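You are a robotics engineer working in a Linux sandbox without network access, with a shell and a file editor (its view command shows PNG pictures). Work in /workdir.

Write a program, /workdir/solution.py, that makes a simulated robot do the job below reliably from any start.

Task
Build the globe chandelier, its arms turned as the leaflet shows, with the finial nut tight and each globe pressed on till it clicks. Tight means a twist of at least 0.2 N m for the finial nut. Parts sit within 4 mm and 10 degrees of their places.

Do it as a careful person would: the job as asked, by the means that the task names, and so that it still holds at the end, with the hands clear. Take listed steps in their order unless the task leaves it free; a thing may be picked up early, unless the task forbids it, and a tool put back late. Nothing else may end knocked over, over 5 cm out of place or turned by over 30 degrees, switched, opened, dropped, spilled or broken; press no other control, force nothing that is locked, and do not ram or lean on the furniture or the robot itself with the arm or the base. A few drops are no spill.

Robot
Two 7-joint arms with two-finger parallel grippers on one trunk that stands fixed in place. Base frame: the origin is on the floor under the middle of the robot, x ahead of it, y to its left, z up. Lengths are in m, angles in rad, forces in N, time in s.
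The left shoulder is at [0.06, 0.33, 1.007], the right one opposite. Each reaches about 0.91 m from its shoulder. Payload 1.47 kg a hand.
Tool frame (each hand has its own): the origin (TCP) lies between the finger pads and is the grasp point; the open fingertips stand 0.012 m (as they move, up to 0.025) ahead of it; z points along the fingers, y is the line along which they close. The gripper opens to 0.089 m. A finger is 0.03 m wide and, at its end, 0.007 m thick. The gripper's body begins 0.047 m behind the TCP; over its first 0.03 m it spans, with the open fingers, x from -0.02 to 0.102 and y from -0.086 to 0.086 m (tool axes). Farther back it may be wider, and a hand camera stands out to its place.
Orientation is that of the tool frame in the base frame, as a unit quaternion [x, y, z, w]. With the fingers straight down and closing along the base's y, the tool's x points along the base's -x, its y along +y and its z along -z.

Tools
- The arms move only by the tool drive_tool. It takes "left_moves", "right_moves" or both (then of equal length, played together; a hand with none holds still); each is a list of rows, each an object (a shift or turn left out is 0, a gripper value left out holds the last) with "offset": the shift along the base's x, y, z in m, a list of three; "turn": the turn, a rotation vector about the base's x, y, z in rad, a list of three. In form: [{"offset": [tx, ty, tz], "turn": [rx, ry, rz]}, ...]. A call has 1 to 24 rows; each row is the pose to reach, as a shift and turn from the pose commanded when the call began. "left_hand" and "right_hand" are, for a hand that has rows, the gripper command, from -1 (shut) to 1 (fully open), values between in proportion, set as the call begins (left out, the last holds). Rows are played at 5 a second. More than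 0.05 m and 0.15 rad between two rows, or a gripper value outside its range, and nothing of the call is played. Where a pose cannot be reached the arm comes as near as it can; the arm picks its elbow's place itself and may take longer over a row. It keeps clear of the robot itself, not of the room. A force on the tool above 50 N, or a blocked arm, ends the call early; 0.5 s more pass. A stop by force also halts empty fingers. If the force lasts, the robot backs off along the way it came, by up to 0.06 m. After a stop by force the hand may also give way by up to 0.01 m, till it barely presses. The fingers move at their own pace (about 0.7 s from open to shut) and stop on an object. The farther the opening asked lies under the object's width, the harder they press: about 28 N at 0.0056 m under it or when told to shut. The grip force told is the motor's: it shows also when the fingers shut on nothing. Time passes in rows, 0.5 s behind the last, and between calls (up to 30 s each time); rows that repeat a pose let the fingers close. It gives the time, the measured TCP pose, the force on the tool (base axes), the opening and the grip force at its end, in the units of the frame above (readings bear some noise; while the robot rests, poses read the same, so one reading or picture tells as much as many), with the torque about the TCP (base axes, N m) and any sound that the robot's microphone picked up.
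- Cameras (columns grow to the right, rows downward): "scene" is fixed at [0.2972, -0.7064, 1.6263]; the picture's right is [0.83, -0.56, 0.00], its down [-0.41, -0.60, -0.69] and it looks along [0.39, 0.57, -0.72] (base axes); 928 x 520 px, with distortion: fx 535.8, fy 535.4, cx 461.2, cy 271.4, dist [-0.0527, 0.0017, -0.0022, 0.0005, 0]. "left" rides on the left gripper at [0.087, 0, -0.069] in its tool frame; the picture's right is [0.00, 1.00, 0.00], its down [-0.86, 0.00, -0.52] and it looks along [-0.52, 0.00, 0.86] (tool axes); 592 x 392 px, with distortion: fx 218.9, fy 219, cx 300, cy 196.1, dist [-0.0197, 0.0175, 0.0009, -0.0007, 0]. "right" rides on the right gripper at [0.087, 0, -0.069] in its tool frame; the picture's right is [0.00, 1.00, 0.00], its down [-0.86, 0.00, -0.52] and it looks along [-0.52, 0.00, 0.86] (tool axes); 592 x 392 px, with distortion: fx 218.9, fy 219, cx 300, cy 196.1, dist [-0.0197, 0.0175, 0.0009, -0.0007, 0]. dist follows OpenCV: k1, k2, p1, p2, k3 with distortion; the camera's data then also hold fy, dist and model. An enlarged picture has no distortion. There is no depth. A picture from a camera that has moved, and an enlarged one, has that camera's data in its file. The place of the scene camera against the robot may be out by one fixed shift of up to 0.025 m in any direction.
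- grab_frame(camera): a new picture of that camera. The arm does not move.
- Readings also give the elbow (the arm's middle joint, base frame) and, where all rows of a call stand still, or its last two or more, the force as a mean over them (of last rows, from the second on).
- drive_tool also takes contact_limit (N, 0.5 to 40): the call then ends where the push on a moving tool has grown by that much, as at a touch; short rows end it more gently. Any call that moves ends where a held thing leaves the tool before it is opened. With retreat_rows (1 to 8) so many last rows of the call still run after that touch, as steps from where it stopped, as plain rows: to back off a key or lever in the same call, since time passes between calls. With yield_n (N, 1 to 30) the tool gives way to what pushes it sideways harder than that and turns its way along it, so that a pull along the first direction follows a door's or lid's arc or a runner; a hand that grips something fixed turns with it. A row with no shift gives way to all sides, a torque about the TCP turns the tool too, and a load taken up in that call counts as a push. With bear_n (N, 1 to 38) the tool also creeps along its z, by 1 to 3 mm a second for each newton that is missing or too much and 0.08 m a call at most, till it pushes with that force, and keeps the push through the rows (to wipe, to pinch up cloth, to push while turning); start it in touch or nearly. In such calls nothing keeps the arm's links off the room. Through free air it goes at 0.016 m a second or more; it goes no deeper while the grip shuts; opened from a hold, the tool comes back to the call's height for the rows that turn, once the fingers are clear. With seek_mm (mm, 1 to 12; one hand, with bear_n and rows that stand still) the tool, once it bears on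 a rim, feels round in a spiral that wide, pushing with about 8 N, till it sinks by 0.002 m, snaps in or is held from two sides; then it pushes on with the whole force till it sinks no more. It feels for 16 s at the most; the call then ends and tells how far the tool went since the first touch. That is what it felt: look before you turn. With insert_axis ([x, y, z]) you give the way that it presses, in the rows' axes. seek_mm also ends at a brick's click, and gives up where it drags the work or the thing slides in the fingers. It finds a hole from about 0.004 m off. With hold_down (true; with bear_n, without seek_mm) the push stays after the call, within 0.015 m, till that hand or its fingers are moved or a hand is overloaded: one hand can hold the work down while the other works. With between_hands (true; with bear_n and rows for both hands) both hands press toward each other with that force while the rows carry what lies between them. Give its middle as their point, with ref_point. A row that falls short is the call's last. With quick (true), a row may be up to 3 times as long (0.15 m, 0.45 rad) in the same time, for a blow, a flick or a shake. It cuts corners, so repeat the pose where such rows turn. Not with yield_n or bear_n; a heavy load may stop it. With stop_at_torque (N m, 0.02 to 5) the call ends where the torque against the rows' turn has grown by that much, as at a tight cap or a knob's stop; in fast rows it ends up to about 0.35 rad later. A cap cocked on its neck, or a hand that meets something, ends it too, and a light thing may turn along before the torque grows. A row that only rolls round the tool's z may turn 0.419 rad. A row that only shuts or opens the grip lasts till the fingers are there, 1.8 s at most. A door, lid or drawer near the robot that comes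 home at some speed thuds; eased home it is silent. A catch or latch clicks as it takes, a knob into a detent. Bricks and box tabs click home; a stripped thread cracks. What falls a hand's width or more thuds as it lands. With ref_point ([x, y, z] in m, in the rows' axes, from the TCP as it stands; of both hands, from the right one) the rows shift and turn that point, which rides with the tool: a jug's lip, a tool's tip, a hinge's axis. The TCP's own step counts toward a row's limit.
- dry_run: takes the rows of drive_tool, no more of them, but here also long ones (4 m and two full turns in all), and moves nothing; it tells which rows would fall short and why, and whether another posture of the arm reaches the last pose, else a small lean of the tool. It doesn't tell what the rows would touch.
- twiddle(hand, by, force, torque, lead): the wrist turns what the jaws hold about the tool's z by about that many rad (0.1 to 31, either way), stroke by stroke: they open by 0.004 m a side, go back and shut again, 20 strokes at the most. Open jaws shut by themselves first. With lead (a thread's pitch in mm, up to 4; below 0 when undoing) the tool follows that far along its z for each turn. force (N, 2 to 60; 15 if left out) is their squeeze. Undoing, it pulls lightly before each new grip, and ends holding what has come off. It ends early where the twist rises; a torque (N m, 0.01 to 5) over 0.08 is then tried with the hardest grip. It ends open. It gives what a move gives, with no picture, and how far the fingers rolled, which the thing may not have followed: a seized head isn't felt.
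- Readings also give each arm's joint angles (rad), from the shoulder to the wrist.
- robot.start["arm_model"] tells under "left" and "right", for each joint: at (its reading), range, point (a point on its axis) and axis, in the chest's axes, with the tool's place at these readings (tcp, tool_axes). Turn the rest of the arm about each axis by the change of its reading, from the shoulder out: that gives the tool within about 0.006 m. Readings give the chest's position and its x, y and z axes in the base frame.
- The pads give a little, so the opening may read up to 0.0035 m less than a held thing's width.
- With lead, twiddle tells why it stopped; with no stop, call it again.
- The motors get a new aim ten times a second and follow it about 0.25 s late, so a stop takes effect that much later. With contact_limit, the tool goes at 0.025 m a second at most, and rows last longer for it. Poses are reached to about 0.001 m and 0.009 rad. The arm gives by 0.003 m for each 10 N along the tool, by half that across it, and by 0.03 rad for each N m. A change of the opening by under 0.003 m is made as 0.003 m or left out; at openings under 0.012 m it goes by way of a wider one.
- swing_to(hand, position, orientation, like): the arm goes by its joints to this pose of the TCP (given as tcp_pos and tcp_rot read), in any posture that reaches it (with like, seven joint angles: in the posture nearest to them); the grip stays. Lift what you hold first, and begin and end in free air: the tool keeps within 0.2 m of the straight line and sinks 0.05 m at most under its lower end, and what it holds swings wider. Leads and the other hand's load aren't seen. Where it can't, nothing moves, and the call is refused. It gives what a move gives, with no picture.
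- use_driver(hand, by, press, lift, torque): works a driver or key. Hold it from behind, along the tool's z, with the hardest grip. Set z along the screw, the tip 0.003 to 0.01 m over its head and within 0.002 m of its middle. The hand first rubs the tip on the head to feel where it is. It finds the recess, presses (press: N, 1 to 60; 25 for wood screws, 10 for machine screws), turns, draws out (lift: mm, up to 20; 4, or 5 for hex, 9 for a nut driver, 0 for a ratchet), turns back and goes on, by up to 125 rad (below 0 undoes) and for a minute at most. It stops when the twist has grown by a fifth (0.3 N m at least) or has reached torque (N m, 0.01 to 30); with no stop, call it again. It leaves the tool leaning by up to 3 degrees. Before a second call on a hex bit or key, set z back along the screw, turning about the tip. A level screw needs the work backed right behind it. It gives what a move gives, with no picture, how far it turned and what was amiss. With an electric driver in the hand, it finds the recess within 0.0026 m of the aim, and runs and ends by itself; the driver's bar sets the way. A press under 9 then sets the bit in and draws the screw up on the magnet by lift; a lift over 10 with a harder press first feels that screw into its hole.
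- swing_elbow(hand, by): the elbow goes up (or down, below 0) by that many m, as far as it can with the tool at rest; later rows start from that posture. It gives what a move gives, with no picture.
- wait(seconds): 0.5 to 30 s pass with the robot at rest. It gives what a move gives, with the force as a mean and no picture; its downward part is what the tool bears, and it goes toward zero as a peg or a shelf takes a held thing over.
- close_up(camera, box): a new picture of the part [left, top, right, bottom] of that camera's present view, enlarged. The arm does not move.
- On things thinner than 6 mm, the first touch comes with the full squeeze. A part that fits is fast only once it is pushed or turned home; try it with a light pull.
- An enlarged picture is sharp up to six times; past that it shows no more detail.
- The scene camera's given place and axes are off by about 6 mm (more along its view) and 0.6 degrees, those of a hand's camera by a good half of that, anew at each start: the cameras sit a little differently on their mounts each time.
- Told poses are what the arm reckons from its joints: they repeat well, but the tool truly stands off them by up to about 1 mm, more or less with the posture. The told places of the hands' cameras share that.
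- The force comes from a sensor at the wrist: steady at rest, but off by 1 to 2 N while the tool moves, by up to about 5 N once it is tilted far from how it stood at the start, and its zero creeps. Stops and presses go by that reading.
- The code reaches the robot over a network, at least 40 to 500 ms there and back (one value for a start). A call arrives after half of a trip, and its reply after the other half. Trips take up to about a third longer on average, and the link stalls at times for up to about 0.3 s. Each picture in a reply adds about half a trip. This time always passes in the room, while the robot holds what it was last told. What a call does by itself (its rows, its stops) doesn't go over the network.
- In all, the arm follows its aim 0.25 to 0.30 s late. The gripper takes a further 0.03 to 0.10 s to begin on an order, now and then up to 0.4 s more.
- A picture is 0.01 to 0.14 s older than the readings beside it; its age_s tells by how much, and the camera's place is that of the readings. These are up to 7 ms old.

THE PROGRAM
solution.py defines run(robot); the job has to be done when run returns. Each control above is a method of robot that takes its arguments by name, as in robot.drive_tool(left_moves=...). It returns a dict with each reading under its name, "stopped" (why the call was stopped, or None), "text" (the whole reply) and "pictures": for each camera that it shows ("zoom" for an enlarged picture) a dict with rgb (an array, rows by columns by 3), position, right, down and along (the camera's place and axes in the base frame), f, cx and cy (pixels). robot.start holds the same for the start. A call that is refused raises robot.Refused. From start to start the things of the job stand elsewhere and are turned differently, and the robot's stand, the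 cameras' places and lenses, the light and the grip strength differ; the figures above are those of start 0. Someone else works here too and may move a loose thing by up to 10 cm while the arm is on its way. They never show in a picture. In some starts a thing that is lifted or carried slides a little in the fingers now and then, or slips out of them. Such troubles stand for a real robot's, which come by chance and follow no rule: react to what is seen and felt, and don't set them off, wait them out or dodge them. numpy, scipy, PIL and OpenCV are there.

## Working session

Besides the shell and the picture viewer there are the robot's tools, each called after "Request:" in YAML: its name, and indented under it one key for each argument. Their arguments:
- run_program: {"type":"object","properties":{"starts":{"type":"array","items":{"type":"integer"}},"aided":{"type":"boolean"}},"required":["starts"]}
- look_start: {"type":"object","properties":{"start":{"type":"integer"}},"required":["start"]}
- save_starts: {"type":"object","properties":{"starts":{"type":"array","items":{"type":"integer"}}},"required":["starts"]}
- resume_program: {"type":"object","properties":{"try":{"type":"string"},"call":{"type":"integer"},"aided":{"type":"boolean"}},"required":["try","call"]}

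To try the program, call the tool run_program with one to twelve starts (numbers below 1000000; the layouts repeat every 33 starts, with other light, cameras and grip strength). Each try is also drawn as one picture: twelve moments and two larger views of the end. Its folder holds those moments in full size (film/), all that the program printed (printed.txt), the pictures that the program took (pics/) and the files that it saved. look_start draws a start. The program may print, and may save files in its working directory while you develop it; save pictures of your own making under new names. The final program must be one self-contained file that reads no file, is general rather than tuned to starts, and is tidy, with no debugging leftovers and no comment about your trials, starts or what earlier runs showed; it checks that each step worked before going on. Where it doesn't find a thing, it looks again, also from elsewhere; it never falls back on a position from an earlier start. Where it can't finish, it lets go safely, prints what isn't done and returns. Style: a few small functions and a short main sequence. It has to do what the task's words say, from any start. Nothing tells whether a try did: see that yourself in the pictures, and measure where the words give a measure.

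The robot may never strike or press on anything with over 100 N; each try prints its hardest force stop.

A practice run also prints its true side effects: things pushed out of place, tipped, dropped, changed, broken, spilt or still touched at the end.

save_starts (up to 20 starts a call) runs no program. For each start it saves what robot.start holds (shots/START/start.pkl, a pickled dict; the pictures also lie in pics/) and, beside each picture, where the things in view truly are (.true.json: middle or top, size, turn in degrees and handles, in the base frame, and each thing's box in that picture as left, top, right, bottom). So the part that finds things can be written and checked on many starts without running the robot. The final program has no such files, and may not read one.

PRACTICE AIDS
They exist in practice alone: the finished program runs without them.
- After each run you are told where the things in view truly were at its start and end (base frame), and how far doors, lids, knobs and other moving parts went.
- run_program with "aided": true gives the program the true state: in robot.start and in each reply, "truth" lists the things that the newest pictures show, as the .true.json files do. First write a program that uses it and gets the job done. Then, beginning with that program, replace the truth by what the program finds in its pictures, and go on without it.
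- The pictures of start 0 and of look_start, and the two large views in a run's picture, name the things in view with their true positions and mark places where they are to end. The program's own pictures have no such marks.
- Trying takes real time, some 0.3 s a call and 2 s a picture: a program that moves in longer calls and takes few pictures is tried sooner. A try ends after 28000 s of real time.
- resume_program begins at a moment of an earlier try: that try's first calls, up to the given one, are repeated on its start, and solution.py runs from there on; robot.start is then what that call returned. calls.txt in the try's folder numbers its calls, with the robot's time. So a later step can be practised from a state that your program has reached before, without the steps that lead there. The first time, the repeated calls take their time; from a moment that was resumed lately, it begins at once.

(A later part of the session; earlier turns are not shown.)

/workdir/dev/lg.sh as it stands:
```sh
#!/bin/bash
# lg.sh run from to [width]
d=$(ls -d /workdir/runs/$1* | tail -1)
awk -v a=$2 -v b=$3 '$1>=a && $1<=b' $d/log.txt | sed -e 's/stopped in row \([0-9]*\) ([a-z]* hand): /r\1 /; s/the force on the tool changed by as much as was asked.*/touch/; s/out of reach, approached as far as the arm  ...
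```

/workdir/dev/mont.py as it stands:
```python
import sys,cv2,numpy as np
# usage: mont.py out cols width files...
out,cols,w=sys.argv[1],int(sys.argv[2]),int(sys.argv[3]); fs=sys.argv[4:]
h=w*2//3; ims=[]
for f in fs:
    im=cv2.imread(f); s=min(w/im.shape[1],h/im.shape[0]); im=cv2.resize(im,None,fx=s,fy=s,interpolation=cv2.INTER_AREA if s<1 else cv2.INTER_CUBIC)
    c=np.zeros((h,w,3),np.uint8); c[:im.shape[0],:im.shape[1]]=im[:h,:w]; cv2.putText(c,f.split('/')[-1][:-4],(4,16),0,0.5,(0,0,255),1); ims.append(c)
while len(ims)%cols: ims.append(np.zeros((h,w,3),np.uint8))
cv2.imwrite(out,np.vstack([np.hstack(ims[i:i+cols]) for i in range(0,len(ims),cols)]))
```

```bash
cd /workdir
grep -h EXP runs/028_*/log.txt | awk '{print $NF}' | tr '\n' ' '; echo; dev/lg.sh 028_start576457 112 130 210; echo; dev/lg.sh 028_start912003 70 92 200 | grep -v " FAIL .*q0.[0-2]" | awk '!/FIT/ || /q0.[5-9]/' | head -40
```

```text
q0.88 True True q0.93 True True q0.88 True True q0.89 True True q0.90 True True q0.87 True True q0.88 True True q0.95 True True q0.93 True True q0.93 True True q0.88 True True q0.87 True True 
112 165s SPOT sleeve ['0.658 -0.472 0','0.598 -0.406 0']
113 165s FIT find sleeve [113] (0.6603 -0.4741 0.7405 y0.0 r-0.0 p-0.0) q1.00 d [ 2.3 -2.1 0.5] truth [0.66,-0.475] z0.740 y-110 t0
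114 167s r grip<release [ 0.5997 -0.3301 1.0291] y-20 l0.2 F [-0.4,0.1,0.1] T [-0.02,-0.06,0.01] g 0.0499 q 0.0 0.2 -2.8 
115 169s r travel<take [ 0.6608 -0.494 1.0166] y-90 l0.2 F [-0.1,0.2,0.3] T [-0.02,-0.02,0.0] g 0.0499 q -0.1 0.6 -1.9 
116 171s r travel<take [ 0.6607 -0.4943 0.8559] y-90 l0.4 F [-0.3,0.0,0.1] T [0.01,-0.05,0.0] g 0.0499 q -0.1 0.6 -1.9 
117 171s FIT take sleeve [117] (0.6599 -0.4723 0.7414 y-90.0 r0.0 p-0.0) q1.00 d [-1.7 -0.4 1. ] truth [0.66,-0.475] z0.740 y-110 t0
118 172s r grip<take [ 0.6607 -0.4942 0.856 ] y-90 l0.4 F [-0.3,0.1,0.0] T [-0.01,-0.05,0.0] g 0.0348 q -0.1 0.6 -1.9 
119 174s r take<pick_up [ 0.6591 -0.4722 0.826 ] y-90 l0.2 F [0.2,0.0,0.4] T [0.0,0.02,0.01] g 0.0348 q -0.1 0.6 -1.9 
120 176s r take<pick_up [ 0.6592 -0.472 0.7758] y-90 l0.2 F [-0.1,0.0,0.2] T [0.0,-0.02,0.0] g 0.0348 q -0.1 0.7 -1.9 
121 177s r grip<take [ 0.6595 -0.472 0.7762] y-90 l0.2 F [0.0,-0.1,0.5] T [0.0,-0.02,0.0] g 0.0235 q -0.1 0.7 -1.9 
122 178s r take<pick_up [ 0.6599 -0.4722 0.7829] y-90 l0.2 F [0.0,0.2,0.0] T [-0.02,0.0,0.0] g 0.0235 q -0.1 0.7 -1.9 
123 180s r take<pick_up [ 0.6594 -0.4721 0.8566] y-90 l0.1 F [-0.1,0.1,0.0] T [-0.02,-0.01,0.0] g 0.0167 q -0.1 0.6 -1.9 
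124 181s r grip<release [ 0.6594 -0.4724 0.8558] y-90 l0.2 F [-0.2,0.1,0.1] T [-0.02,-0.03,0.0] g 0.0499 q -0.1 0.6 -1.9 
125 182s r take<pick_up [ 0.6596 -0.4721 0.8569] y-90 l0.2 F [0.1,0.0,0.0] T [0.0,0.02,0.01] g 0.0499 q -0.1 0.6 -1.9 
125 182s PRINT Trying again: the sleeve is not in the fingers.
126 184s r travel<park [ 0.6598 -0.472 1.0143] y-90 l0.1 F [0.1,-0.2,-0.3] T [0.03,0.01,0.01] g 0.0499 q -0.1 0.5 -1.9 
127 186s r travel<park [ 0.4604 -0.3598 1.0301] y-45 l0.1 F [0.1,-0.1,-0.1] T [0.01,0.02,0.0] g 0.0499 q 0.1 -0.3 -2.4 
128 187s r grip<release [ 0.4606 -0.3598 1.0299] y-45 l0.3 F [0.0,0.0,-0.2] T [0.0,0.0,0.0] g 0.0889 q 0.1 -0.3 -2.4 
129 189s r travel<sightings [ 0.6002 -0.3301 1.0303] y-20 l0.3 F [0.3,-0.1,0.0] T [0.02,0.03,0.01] g 0.0889 q 0.1 0.2 -2.8 
130 189s SPOT sleeve ['0.596 -0.406 0','0.664 -0.484 0']

70 111s SPOT long arm ['0.702 0.318 -3','0.764 0.444 27','0.746 0.316 -3','0.680 0.402 27','0.818 0.470 27','0.840 0.316 0']
72 111s FIT find long arm [71,72] (0.6927 0.3189 0.7414 y-2.1 r0.0 p-0.0) q0.86 d [-9.3 0.4 1.4] truth [0.692,0.318] z0.740 y-2 t0
72 111s FIT find long arm [71,72] (0.6927 0.3226 0.7396 y-2.0 r0.0 p-0.0) q0.52 d [-9.5 4.1 -0.4] truth [0.692,0.318] z0.740 y-2 t0
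72 111s FIT find long arm [71,72] (0.6933 0.3182 0.7395 y-2.0 r0.0 p-0.0) q0.67 d [-8.7 -0.3 -0.5] truth [0.692,0.318] z0.740 y-2 t0
73 115s l grip<release [0.5995 0.3298 1.0298] y20 l0.2 F [0.3,0.0,0.1] T [0.01,0.06,0.0] g 0.0356 q 0.0 0.2 -2.8 
74 117s l travel<take [0.6329 0.3216 1.0138] y-2 l0.2 F [0.4,0.2,0.3] T [-0.03,0.05,0.01] g 0.0356 q -0.4 0.4 -3.1 
75 118s l travel<take [0.6327 0.3205 0.8487] y-2 l0.1 F [0.3,-0.4,0.4] T [0.06,0.03,-0.01] g 0.0356 q -0.3 0.5 -3.0 
77 118s PRINT Trying again: the long arm is not where it should be.
78 121s l travel<park [0.6324 0.3207 1.0152] y-2 l0.2 F [0.5,-0.2,0.2] T [0.04,0.08,0.01] g 0.0356 q -0.4 0.4 -3.1 
79 123s l travel<park [0.4593 0.3605 1.0296] y45 l0.2 F [0.5,-0.2,0.2] T [0.04,0.08,-0.01] g 0.0356 q -0.5 -0.3 -2.5 
80 125s l swing<park [0.4599 0.3602 1.0301] y45 l0.3 F [0.7,-0.3,0.6] T [0.06,0.1,0.0] g 0.0356 q -0.0 -0.3 -2.4 
81 126s l grip<release [0.4603 0.3598 1.0299] y45 l0.1 F [0.3,-0.2,0.3] T [0.05,0.06,0.0] g 0.0884 q -0.0 -0.3 -2.4 
82 128s l travel<sightings [0.5993 0.3299 1.0296] y20 l0.0 F [0.4,-0.2,0.0] T [0.04,0.07,-0.01] g 0.0884 q 0.0 0.2 -2.8 
83 128s SPOT long arm ['0.722 0.422 27','0.766 0.444 24','0.688 0.338 -3','0.818 0.470 27','0.684 0.222 -9','0.766 0.206 -12']
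87 128s FIT find long arm [86,87] (0.7634 0.4390 0.7407 y25.4 r-0.0 p-0.0) q0.52 d [-4.4 -3.6 0.7] truth [0.636,0.34] z0.740 y-2 t0
```

```bash
cd /workdir; grep -h "SPOT long" runs/028_start912003/log.txt | cut -c1-170 | head -9; grep -h "FIT take" runs/028_start912003/log.txt | cut -c1-200; a=runs/028_start912003/pics; b=runs/028_start576457/pics; A=($(ls $a/*_left.png)); B=($(ls $b/*_right.png)); echo ${A[@]##*/} | cut -c1-200; echo ${B[@]##*/}| cut -c1-200; python dev/mont.py /tmp/m.png 3 592 ${A[4]} ${A[5]} ${A[7]} ${B[1]} ${B[2]} ${B[3]}
```

```text
70 111s SPOT long arm ['0.702 0.318 -3', '0.764 0.444 27', '0.746 0.316 -3', '0.680 0.402 27', '0.818 0.470 27', '0.840 0.316 0']
83 128s SPOT long arm ['0.722 0.422 27', '0.766 0.444 24', '0.688 0.338 -3', '0.818 0.470 27', '0.684 0.222 -9', '0.766 0.206 -12']
97 140s SPOT long arm ['0.726 0.424 30', '0.688 0.338 0', '0.762 0.444 24', '0.760 0.206 -12', '0.822 0.474 27', '0.692 0.220 -12']
111 152s SPOT long arm ['0.758 0.210 -9', '0.688 0.220 -6', '0.684 0.338 0', '0.798 0.350 72', '0.696 0.408 27', '0.850 0.496 33']
125 166s SPOT long arm ['0.716 0.420 24', '0.776 0.336 -3', '0.770 0.444 24']
133 175s SPOT long arm ['0.714 0.418 27', '0.686 0.338 -3', '0.766 0.444 24', '0.810 0.466 27', '0.402 0.346 0']
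145 188s SPOT long arm ['0.430 0.346 0', '0.470 0.346 0']
159 208s SPOT long arm ['0.716 0.420 27', '0.764 0.444 24', '0.698 0.338 -3', '0.816 0.470 27', '0.686 0.222 -12', '0.760 0.206 -12']
173 221s SPOT long arm ['0.726 0.424 30', '0.686 0.338 -3', '0.764 0.444 24', '0.760 0.208 -9', '0.820 0.472 27', '0.692 0.220 -12']
77 118s FIT take long arm [76, 77] (0.6952 0.3262 0.7415 y-2.6 r0.0 p-0.0) q0.12 FAIL d [2.2 7.3 0.1] truth [0.636, 0.34] z0.740 y-2 t0
445 504s FIT take long arm [444, 445] (0.6599 0.3434 0.7397 y177.6 r0.0 p0.0) q0.42 FAIL d [ 2.7 -8.3  0.2] truth [0.636, 0.34] z0.740 y-2 t0
000_left.png 008_left.png 015_left.png 087_left.png 102_left.png 118_left.png 133_left.png 149_left.png 157_left.png 171_left.png 181_left.png 186_left.png 202_left.png 217_left.png 232_left.png 240_l
000_right.png 134_right.png 154_right.png 219_right.png 222_right.png 225_right.png 228_right.png 232_right.png 235_right.png 242_right.png 245_right.png 249_right.png 252_right.png 254_right.png 259_
```

View /tmp/m.png

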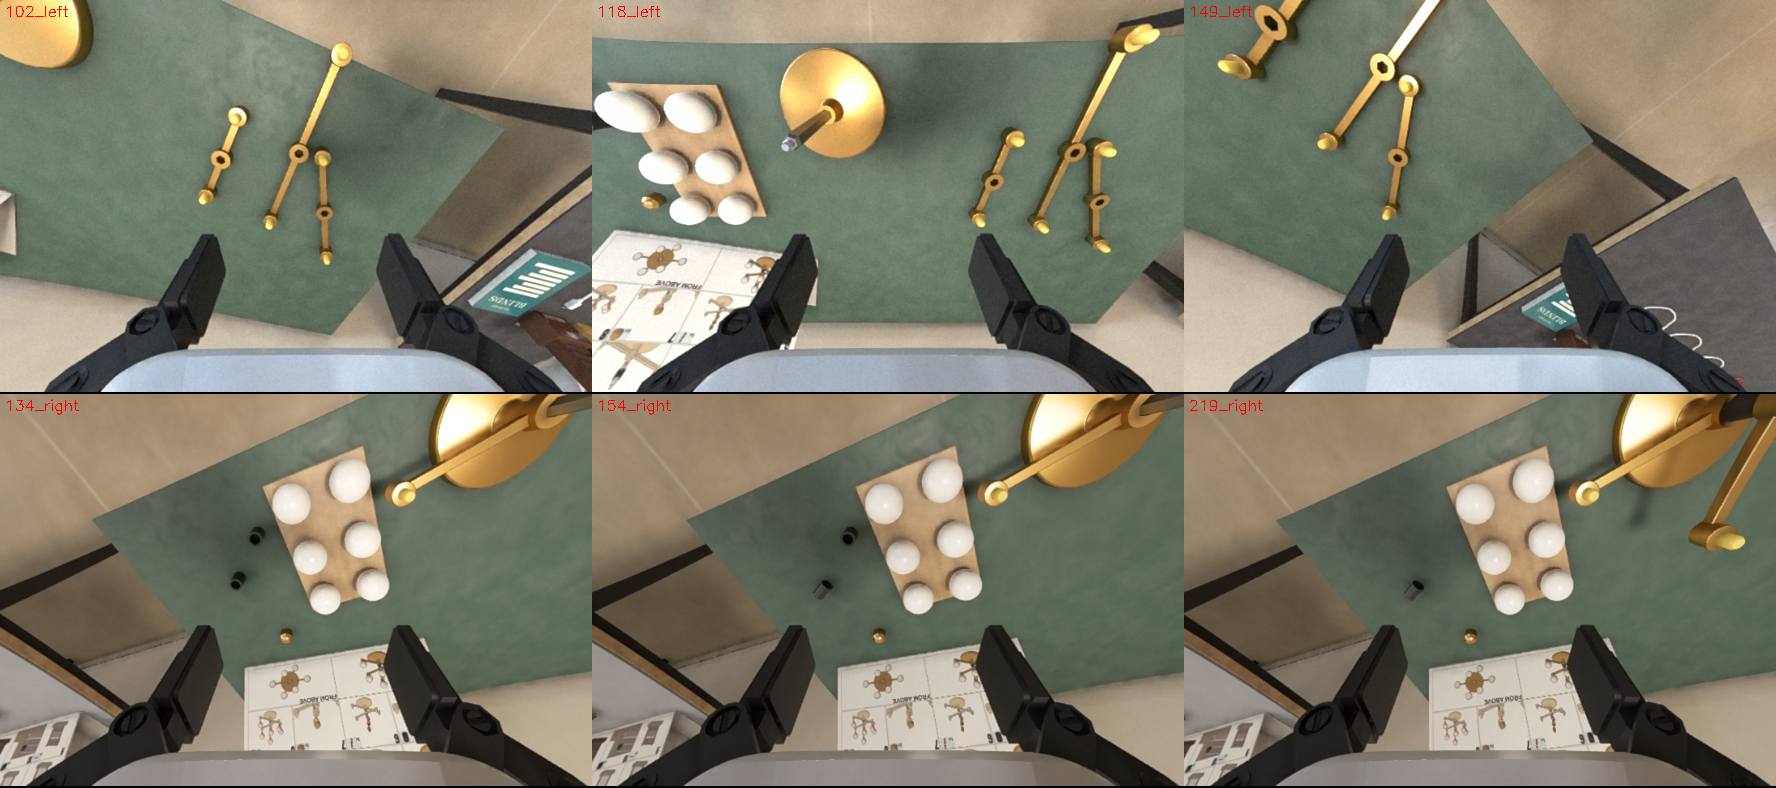

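```bash
cd /workdir; wc -l src/*.py; cat src/a_parts.py
```

```text
  148 src/a_parts.py
  217 src/b_vision.py
  184 src/c_hand.py
  493 src/d_steps.py
 1042 total
"""Build the globe chandelier as its leaflet shows.

Order: stem, long arm, sleeve, medium arm (+60 degrees seen from above), sleeve,
short arm (+120 degrees), finial nut, six globes.  Parts are found by colour in the
hand cameras and measured by fitting their outlines to the edges in enlarged pictures.
Poses are 4 x 4 matrices in the base frame; a part's origin is the middle of its foot.
"""
import itertools
from contextlib import suppress
from dataclasses import dataclass, replace

import cv2
import numpy as np
from numpy.linalg import inv, norm
from scipy.spatial import KDTree
from scipy.spatial.transform import Rotation

TABLE = 0.74                        # height of the table top
UP = np.array([0.0, 0.0, 1.0])
DEG = np.pi / 180


class Trouble(Exception):
    """A step did not work out."""


# ---------------------------------------------------------------- poses

def heading(angle):
    return np.array([np.cos(angle), np.sin(angle), 0.0])


def bearing(vector):
    return np.arctan2(vector[1], vector[0])


def wrap(angle, period=2 * np.pi):
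    return (angle + period / 2) % period - period / 2


def turn(vector):
    return cv2.Rodrigues(np.array(vector, float))[0]


def pose(position=(0, 0, 0), rotation=(0, 0, 0)):
    place = np.eye(4)
    place[:3, :3], place[:3, 3] = turn(rotation), position
    return place


def moved(points, place):
    return np.asarray(points) @ place[:3, :3].T + place[:3, 3]


def raised(place, height):
    return pose(height * UP) @ place


# ---------------------------------------------------------------- the parts
# A shape is a list of convex pieces, each a set of points in m.

def lathe(profile, x=0.0, sides=48, phase=0.0):
    """A turned piece; the profile lists (radius, height) in mm."""
    angles = phase + np.arange(sides) * 2 * np.pi / sides
    return np.array([(r * heading(a) + z * UP) / 1000 + (x, 0, 0) for r, z in profile for a in angles])


def hexagon(profile):
    """Like lathe, for (width across flats, height); two flats face along x."""
    return lathe([(w / np.sqrt(3), z) for w, z in profile], sides=6, phase=30 * DEG)


def block(*coordinates):
    return np.array(list(itertools.product(*coordinates)), float)


def socket_shape(x=0.0):
    return [lathe([(14, 0), (14, 23.4)], x), lathe([(14, 23.4), (13.4, 24)], x),
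            lathe([(7, 24), (7, 38), (5, 41)], x), lathe([(5, 41)], x)]


def hub_shape():
    return [lathe([(16, 0), (16, 20)]), lathe([(16, 20)]), hexagon([(14.4, 20)])]


def stem_shape(covered=60):
    """The stem, its hexagonal shaft showing from that height (mm) up."""
    shaft = hexagon([(14, min(covered, 174)), (14, 175)]).reshape(2, 6, 3)
    flats = [shaft[:, [k, k - 1]].reshape(4, 3) for k in range(6)]
    tip = [hexagon([(14, 175), (10.1, 179)]), lathe([(3.9, 179), (3.9, 188.3), (3, 190)]), lathe([(3, 190)])]
    foot = [lathe([(78, 0), (78, 18), (76.6, 19.8)], sides=120),
            lathe([(16.2, 27), (11.8, 33), (11.8, 60)]), lathe([(11.8, 60)])]
    return foot + (flats + tip if covered < 190 else [])


@dataclass(eq=False)
class Part:
    name: str
    colour: str
    shape: list
    marks: list             # (x, z, radius) of the details that are looked at enlarged
    radius: float           # of the body, or of an arm's bar
    height: float
    grip: tuple = (0, 0)    # x and z of the TCP when the part is held
    opening: float = 0.05   # of the fingers as they hover over it or let it go
    entry: float = 0.028    # how far it must sink from 5 mm above its peg to be on it
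    stroke: float = 1.0     # how far at the most the hand can take it down from there
    reach: float = 0.0      # from an arm's hub to its sockets
    play: tuple = (0, 0)    # how far its height and yaw may lie off a first guess


def brass_arm(name, reach, grip):
    bar = [block(np.linspace(-reach, reach, 15), (-0.006, 0.006), zs) for zs in ((0.0007, 0.0113), (0.0113,))]
    return Part(name, "brass", bar + hub_shape() + socket_shape(-reach) + socket_shape(reach),
                [(0, 0.012, 0.024), (-reach, 0.02, 0.028)], 0.006, 0.02, (-grip, 0.0275), 0.036,
                reach=reach, play=(0, 4 * DEG))


def lying(part, roll):
    """A part as it is fetched.  An arm, which may lie rolled about its bar (degrees), is held by its hub."""
    if not part.reach:
        return part
    middle, radius, grip = {0: (0.01, 0.016, 0.0275), 90: (0.016, 0.01, 0.04), 180: (0.031, 0.016, 0.048)}[abs(roll)]
    lie = pose(middle * UP, (roll * DEG, 0, 0)) @ pose(-0.01 * UP)
    return replace(part, shape=[moved(piece, lie) for piece in part.shape], radius=radius, height=2 * middle,
                   grip=(0, grip), opening=2 * radius + 0.008)


STEM = Part("stem", "brass", stem_shape(), [(0, 0.178, 0.02), (0, 0.02, 0.085)], 0.078, 0.03, play=(0, 30 * DEG))
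LONG = brass_arm("long arm", 0.15, 0.08)
MEDIUM = brass_arm("medium arm", 0.115, 0.06)
SHORT = brass_arm("short arm", 0.08, 0.042)
SLEEVE = Part("sleeve", "black", [lathe([(12, 0), (12, 30)]), lathe([(12, 30)]), lathe([(8.4, 30)])],
              [(0, 0.015, 0.026)], 0.012, 0.03, (0, 0.035), stroke=0.082)
NUT = Part("finial nut", "brass", [lathe([(13.4, 0), (13.4, 17)]), lathe([(13.4, 17), (8.9, 23.1), (0, 26)])],
           [(0, 0.013, 0.025)], 0.0134, 0.026, (0, 0.029), entry=0.0, stroke=0.011)
GLOBE = Part("globe", "white", [lathe([(27.05 * np.cos(a), 24.2 + 27.05 * np.sin(a))
                                      for a in np.arange(-66, 91, 6) * DEG], sides=60)],
             [(0, 0.024, 0.037)], 0.0265, 0.051, (0, 0.03), 0.066, entry=0.008, play=(0.012, 0))
SOCKET = Part("socket", "brass", socket_shape(), [(0, 0.02, 0.033)], 0.014, 0.024)

# The leaflet's steps: each part with its seat in the stem's frame.  A globe's x points at the stem.
STACK = [(part, pose(height * UP, (180 + angle) * DEG * UP)) for part, height, angle in (
    (LONG, 0.06, 0), (SLEEVE, 0.08, 0), (MEDIUM, 0.11, 60), (SLEEVE, 0.13, 0), (SHORT, 0.16, 120), (NUT, 0.18, 0))]
GLOBES = [(GLOBE, seat @ pose(rotation=side * UP) @ pose((-arm.reach, 0, SOCKET.height)))
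          for arm, seat in STACK if arm.reach for side in (0, np.pi)]
```

```bash
cd /workdir; cat src/b_vision.py
```

```text
# ---------------------------------------------------------------- pictures

def finger_shape(gap):
    """Rough outline of what the gripper hides from its own camera, in the tool frame."""
    tip, half = 0.025 - 0.013 * (gap / 0.089) ** 3, gap / 2
    pieces = [block((-0.02, 0.022), (-0.06, 0.06), (-0.06, -0.046))]
    for side in (-1, 1):
        pad = block((-0.015, 0.015), (half, half + 0.008), (tip, tip - 0.04))
        back = block((-0.015, 0.015), (half + 0.004, half + 0.014), (tip - 0.017, tip - 0.04))
        link = np.vstack([block((-0.017, 0.017), (half + 0.006, half + 0.022), (tip - 0.036,)),
                          block((-0.017, 0.017), (0.014, 0.05 + half * 0.6), (-0.055,))])
        pieces += [piece * (1, side, 1) for piece in (pad, back, link)]
    return pieces


def fill(mask, pixels):
    corners = np.clip(pixels, -1e5, 1e5).round().astype(np.int32)
    cv2.fillConvexPoly(mask, cv2.convexHull(corners), 1)


class View:
    """One picture.  `fix` puts the camera's told place right: a shift and a turn in its own axes."""

    def __init__(self, picture, fix, blind=()):
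        self.picture, self.rgb, self.fix, self.tensors = picture, picture["rgb"], fix, {}
        self.axes = np.array([picture[k] for k in ("right", "down", "along")], float)
        self.hidden = np.zeros(self.rgb.shape[:2], np.uint8)
        for piece in blind:
            fill(self.hidden, self.pixels(piece))
        self.hidden = cv2.dilate(self.hidden, np.ones((5, 5), np.uint8))

    def pixels(self, points, refix=np.zeros(6)):
        pic, fix = self.picture, self.fix + refix
        p = ((points - pic["position"]) @ self.axes.T - fix[:3]) @ turn(fix[3:])
        depth = np.maximum(p[..., 2], 0.005)
        x, y = p[..., 0] / depth, p[..., 1] / depth
        k1, k2, p1, p2, _ = pic.get("dist", np.zeros(5))
        r2 = np.minimum(x * x + y * y, 4.0)
        k = 1 + k1 * r2 + k2 * r2 * r2
        x, y = (x * k + 2 * p1 * x * y + p2 * (r2 + 2 * x * x),
                y * k + 2 * p2 * x * y + p1 * (r2 + 2 * y * y))
        return np.stack([x * pic["f"] + pic["cx"], y * pic.get("fy", pic["f"]) + pic["cy"]], -1)

    def edge_strength(self, pixels, normals, blur):
        """How strong an edge lies across each normal at these pixels, from 0 to 1."""
        if blur not in self.tensors:
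            soft = cv2.GaussianBlur(np.sqrt(self.rgb.astype(np.float32) + 8), (0, 0), blur)
            gy, gx = np.gradient(soft * np.hypot(blur, 1), axis=(0, 1))
            self.tensors[blur] = np.dstack([(a * b).sum(2) for a, b in ((gx, gx), (gx, gy), (gy, gy))])
        tensor = cv2.remap(self.tensors[blur], pixels.astype(np.float32), None, cv2.INTER_LINEAR)
        (xx, xy, yy), (nx, ny) = tensor.transpose(2, 0, 1), normals.T
        across = np.maximum(xx * nx * nx + 2 * xy * nx * ny + yy * ny * ny, 0)
        strength = np.maximum(np.sqrt(across) - np.sqrt(np.maximum(xx + yy - across, 0)), 0)
        return strength / (strength + 0.25)


# ---------------------------------------------------------------- fitting outlines to edges
# A fit varies x: the part's shift and turn in its own axes, then a change of the camera's fix.

MATCH = 0.45        # share of an outline that must lie on edges for a part to count as seen where it is expected
LIKELY = 0.58       # the same for the best of all that is found in a search
SURE = 0.75         # the same for ending the search early


def outline(view, shape, place, refix):
    """Points (part frame) on the visible outlines of a shape, and their normals in the picture."""
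    eye = moved(view.picture["position"], inv(place))
    hidden, points, normals = view.hidden.copy(), [], []
    height, width = hidden.shape
    for piece in sorted(shape[::-1], key=lambda p: (-round(p[:, 2].max(), 5), round(norm(p.mean(0) - eye), 5))):
        pixels = view.pixels(moved(piece, place), refix)
        ring = cv2.convexHull(pixels.astype(np.float32), returnPoints=False)[:, 0]
        ring = np.append(ring, ring[0])
        steps = np.diff(pixels[ring], axis=0)
        run = np.append(0, np.cumsum(norm(steps, axis=1) + 1e-9))
        at = np.linspace(0, run[-1], int(np.clip(run[-1] / 5, 8, 800)) + 2)[1:-1]
        side = np.searchsorted(run, at) - 1
        spots = np.stack([np.interp(at, run, piece[ring, k]) for k in range(3)], 1)
        u, v = view.pixels(moved(spots, place), refix).round().astype(int).T
        seen = (u > 3) & (v > 3) & (u < width - 4) & (v < height - 4)
        seen[seen] = hidden[v[seen], u[seen]] == 0
        points.append(spots[seen])
        normals.append((steps[side] @ [[0, -1], [1, 0]] / np.diff(run)[side, None])[seen])
        fill(hidden, pixels[ring])
    return np.vstack(points), np.vstack(normals)


def traced(view, shape, place, x):
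    """The outline's pixels for x, their normals, and their slopes by x."""
    points, normals = outline(view, shape, place @ pose(x[:3], x[3:6]), x[6:])
    here, *near = [view.pixels(moved(points, place @ pose(y[:3], y[3:6])), y[6:])
                   for y in x + np.vstack([np.zeros(12), np.eye(12) * 1e-5])]
    return here, normals, (np.stack(near, -1) - here[..., None]) / 1e-5


def search(views, shape, place, span):
    """The x that matches best on a grid reaching `span` each way (three ways at the most)."""
    x, span = np.zeros(12), np.pad(np.array(span, float), (0, 12 - len(span)))
    for span in (span, span / 4):
        grid = block(*[np.linspace(-s, s, 17 if s else 1) for s in span])
        score = np.zeros(len(grid))
        for view in views:
            here, normals, slopes = (a[::2] for a in traced(view, shape, place, x))
            if len(here):
                blur = np.clip(round(norm(slopes * span / 8, axis=1).mean(0).max() * 0.6), 1, 6)
                shifted = here + (slopes @ grid.T).transpose(2, 0, 1)
                score += view.edge_strength(shifted, normals, float(blur)).sum(1)
        x = x + grid[score.argmax()]
    return x


def refine(views, shape, place, x, spread, widths=(5, 3, 2, 1.5, 1.5)):
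    """Pull the outline onto the nearest edges; `spread` is how far x is expected to lie from 0.

    Returns x and, for each view, the share of the outline that lies on an edge.
    """
    offsets = np.arange(-4, 4.01, 0.1)[:, None]
    prior = np.diag((np.pad(np.array(spread, float), (0, 12 - len(spread))) + 1e-6) ** -2)
    for width in widths:
        rows, misses, weights = [], [], []
        for view in views:
            here, normals, slopes = traced(view, shape, place, x)
            if len(here) > 30:
                strength = view.edge_strength(here + width * offsets[..., None] * normals, normals, 1.2)
                peak = (strength > np.roll(strength, 1, 0)) & (strength >= np.roll(strength, -1, 0))
                best = (strength * peak * np.exp(-0.5 * (offsets / 1.5) ** 2)).argmax(0)
                rows.append(np.einsum("ni,nik->nk", normals, slopes))
                misses.append(width * offsets[best, 0])
                weights.append(strength[best, np.arange(len(best))])
        if not rows:
            return x, [0.0]
        ends = np.cumsum([len(row) for row in rows[:-1]], dtype=int)
        rows, misses, weights = np.vstack(rows), np.concatenate(misses), np.concatenate(weights)
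        step = np.zeros(12)
        for _ in range(6):
            w = 0.15 * (weights / (1 + ((misses - rows @ step) / (0.7 * width)) ** 2)) ** 2
            step = np.linalg.solve(rows.T @ (rows * w[:, None]) + prior, rows.T @ (w * misses) - prior @ x)
        x = x + step
    on_edge = (np.abs(misses - rows @ step) < 4) & (weights > 0.4)
    return x, [share.mean() for share in np.split(on_edge, ends)]


def fit(views, shape, place, span, spread):
    """The pose near `place` at which the shape matches best, and how well (0 to 1); see `search` and `refine`."""
    if len(span) > 5 and span[5] > 15 * DEG:        # a hexagon half matches when wrongly turned, so try each third
        thirds = [place @ pose(rotation=k * span[5] * 2 / 3 * UP) for k in (-1, 0, 1)]
        found = [fit(views, shape, third, (*span[:5], span[5] / 3), spread) for third in thirds]
        return max(found, key=lambda pair: pair[1])
    x, matches = refine(views, shape, place, search(views, shape, place, span), spread)
    return place @ pose(x[:3], x[3:6]), min(matches)


# ---------------------------------------------------------------- spotting parts by colour

CELL = 0.002
PLAN = block(np.arange(0.40, 1.0, CELL), np.arange(-0.7, 0.7, CELL), (TABLE,)).reshape(-1, 700, 3)


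def on_plan(view, image, height):
    """An image of the view's size, as it falls on the cells of PLAN at this height over the table."""
    return cv2.remap(image, view.pixels(PLAN + height * UP).astype(np.float32), None, cv2.INTER_LINEAR)


def colour_plan(view, part):
    """Two maps over PLAN: where the part's colour shows, and the bare ground that it may stand on."""
    seen = on_plan(view, 1 - view.hidden, part.height / 2) > 0
    rgb = on_plan(view, cv2.GaussianBlur(view.rgb, (0, 0), 0.7), part.height / 2) + 4.0
    ratio = np.log(rgb / np.median(rgb[seen & (np.abs(PLAN[..., 0] - 0.66) < 0.15)], axis=0))
    warmth, light = ratio[..., 0] - ratio[..., 2], ratio.mean(-1)
    coloured = {"brass": warmth > 0.5, "black": (light < -0.6) & (warmth < 0.35),
                "white": (light > 0.45) & (warmth < 0.3)}[part.colour]
    table = (np.abs(ratio[..., 0] - ratio[..., 1]) < 0.13) & (np.abs(light) < 0.6)
    ground = (table | (part is GLOBE)) & ~coloured
    return (coloured & seen).astype(np.float32), (ground & seen).astype(np.float32)


def footprint(part, yaw):
    """Two masks about a part's middle: the cells that it covers, and a band round it."""
    half = round((part.reach + part.radius + 0.05) / CELL)
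    cells = np.dstack(np.mgrid[-half:half + 1, -half:half + 1]) * CELL @ turn(yaw * UP)[:2, :2]
    x, y = np.abs(cells).transpose(2, 0, 1)
    distance = np.hypot(np.maximum(x - part.reach, 0), y) - part.radius
    if not part.reach:
        return distance < 0, np.abs(distance - 0.02) < 0.008
    knobs = np.minimum(np.hypot(x, y), np.hypot(x - part.reach, y)) - 0.014
    return np.minimum(distance, knobs) < 0, (np.abs(distance - 0.028) < 0.008) & (x > part.reach)


def spot(view, part):
    """Poses at which the colours in a picture suggest the part, the likeliest first."""
    coloured, ground = colour_plan(view, part)
    yaws = np.arange(-90, 90, 3) * DEG if part.reach else [0.0]
    scores = []
    for yaw in yaws:
        body, band = (mask.astype(np.float32) / mask.sum() for mask in footprint(part, yaw))
        scores.append(cv2.filter2D(coloured, -1, body) * cv2.filter2D(ground, -1, band))
    turned, score = np.argmax(scores, 0), cv2.GaussianBlur(np.max(scores, 0), (0, 0), 1 if part.reach else 3)
    peaks = np.argwhere((score >= cv2.dilate(score, np.ones((21, 21)))) & (score > max(0.2, score.max() / 2)))
    peaks = sorted(map(tuple, peaks), key=lambda cell: -score[cell])[:6]
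    return [pose(PLAN[cell], yaws[turned[cell]] * UP) for cell in peaks]


def room_plan(view, part, place):
    """Map over PLAN of the distance to the nearest thing other than the part itself."""
    own = np.zeros_like(view.hidden)
    for piece in part.shape:
        fill(own, view.pixels(moved(piece, place)))
    own = cv2.dilate(on_plan(view, own, part.height / 2), np.ones((7, 7)))
    free = cv2.medianBlur(own | (colour_plan(view, part)[1] > 0), 5)
    return cv2.distanceTransform(free, cv2.DIST_L2, 5) * CELL


def room_at(room, points):
    cells = np.clip(((points - PLAN[0, 0]) / CELL)[..., :2].round().astype(int), 0, np.array(room.shape) - 1)
    return room[cells[..., 0], cells[..., 1]]
```

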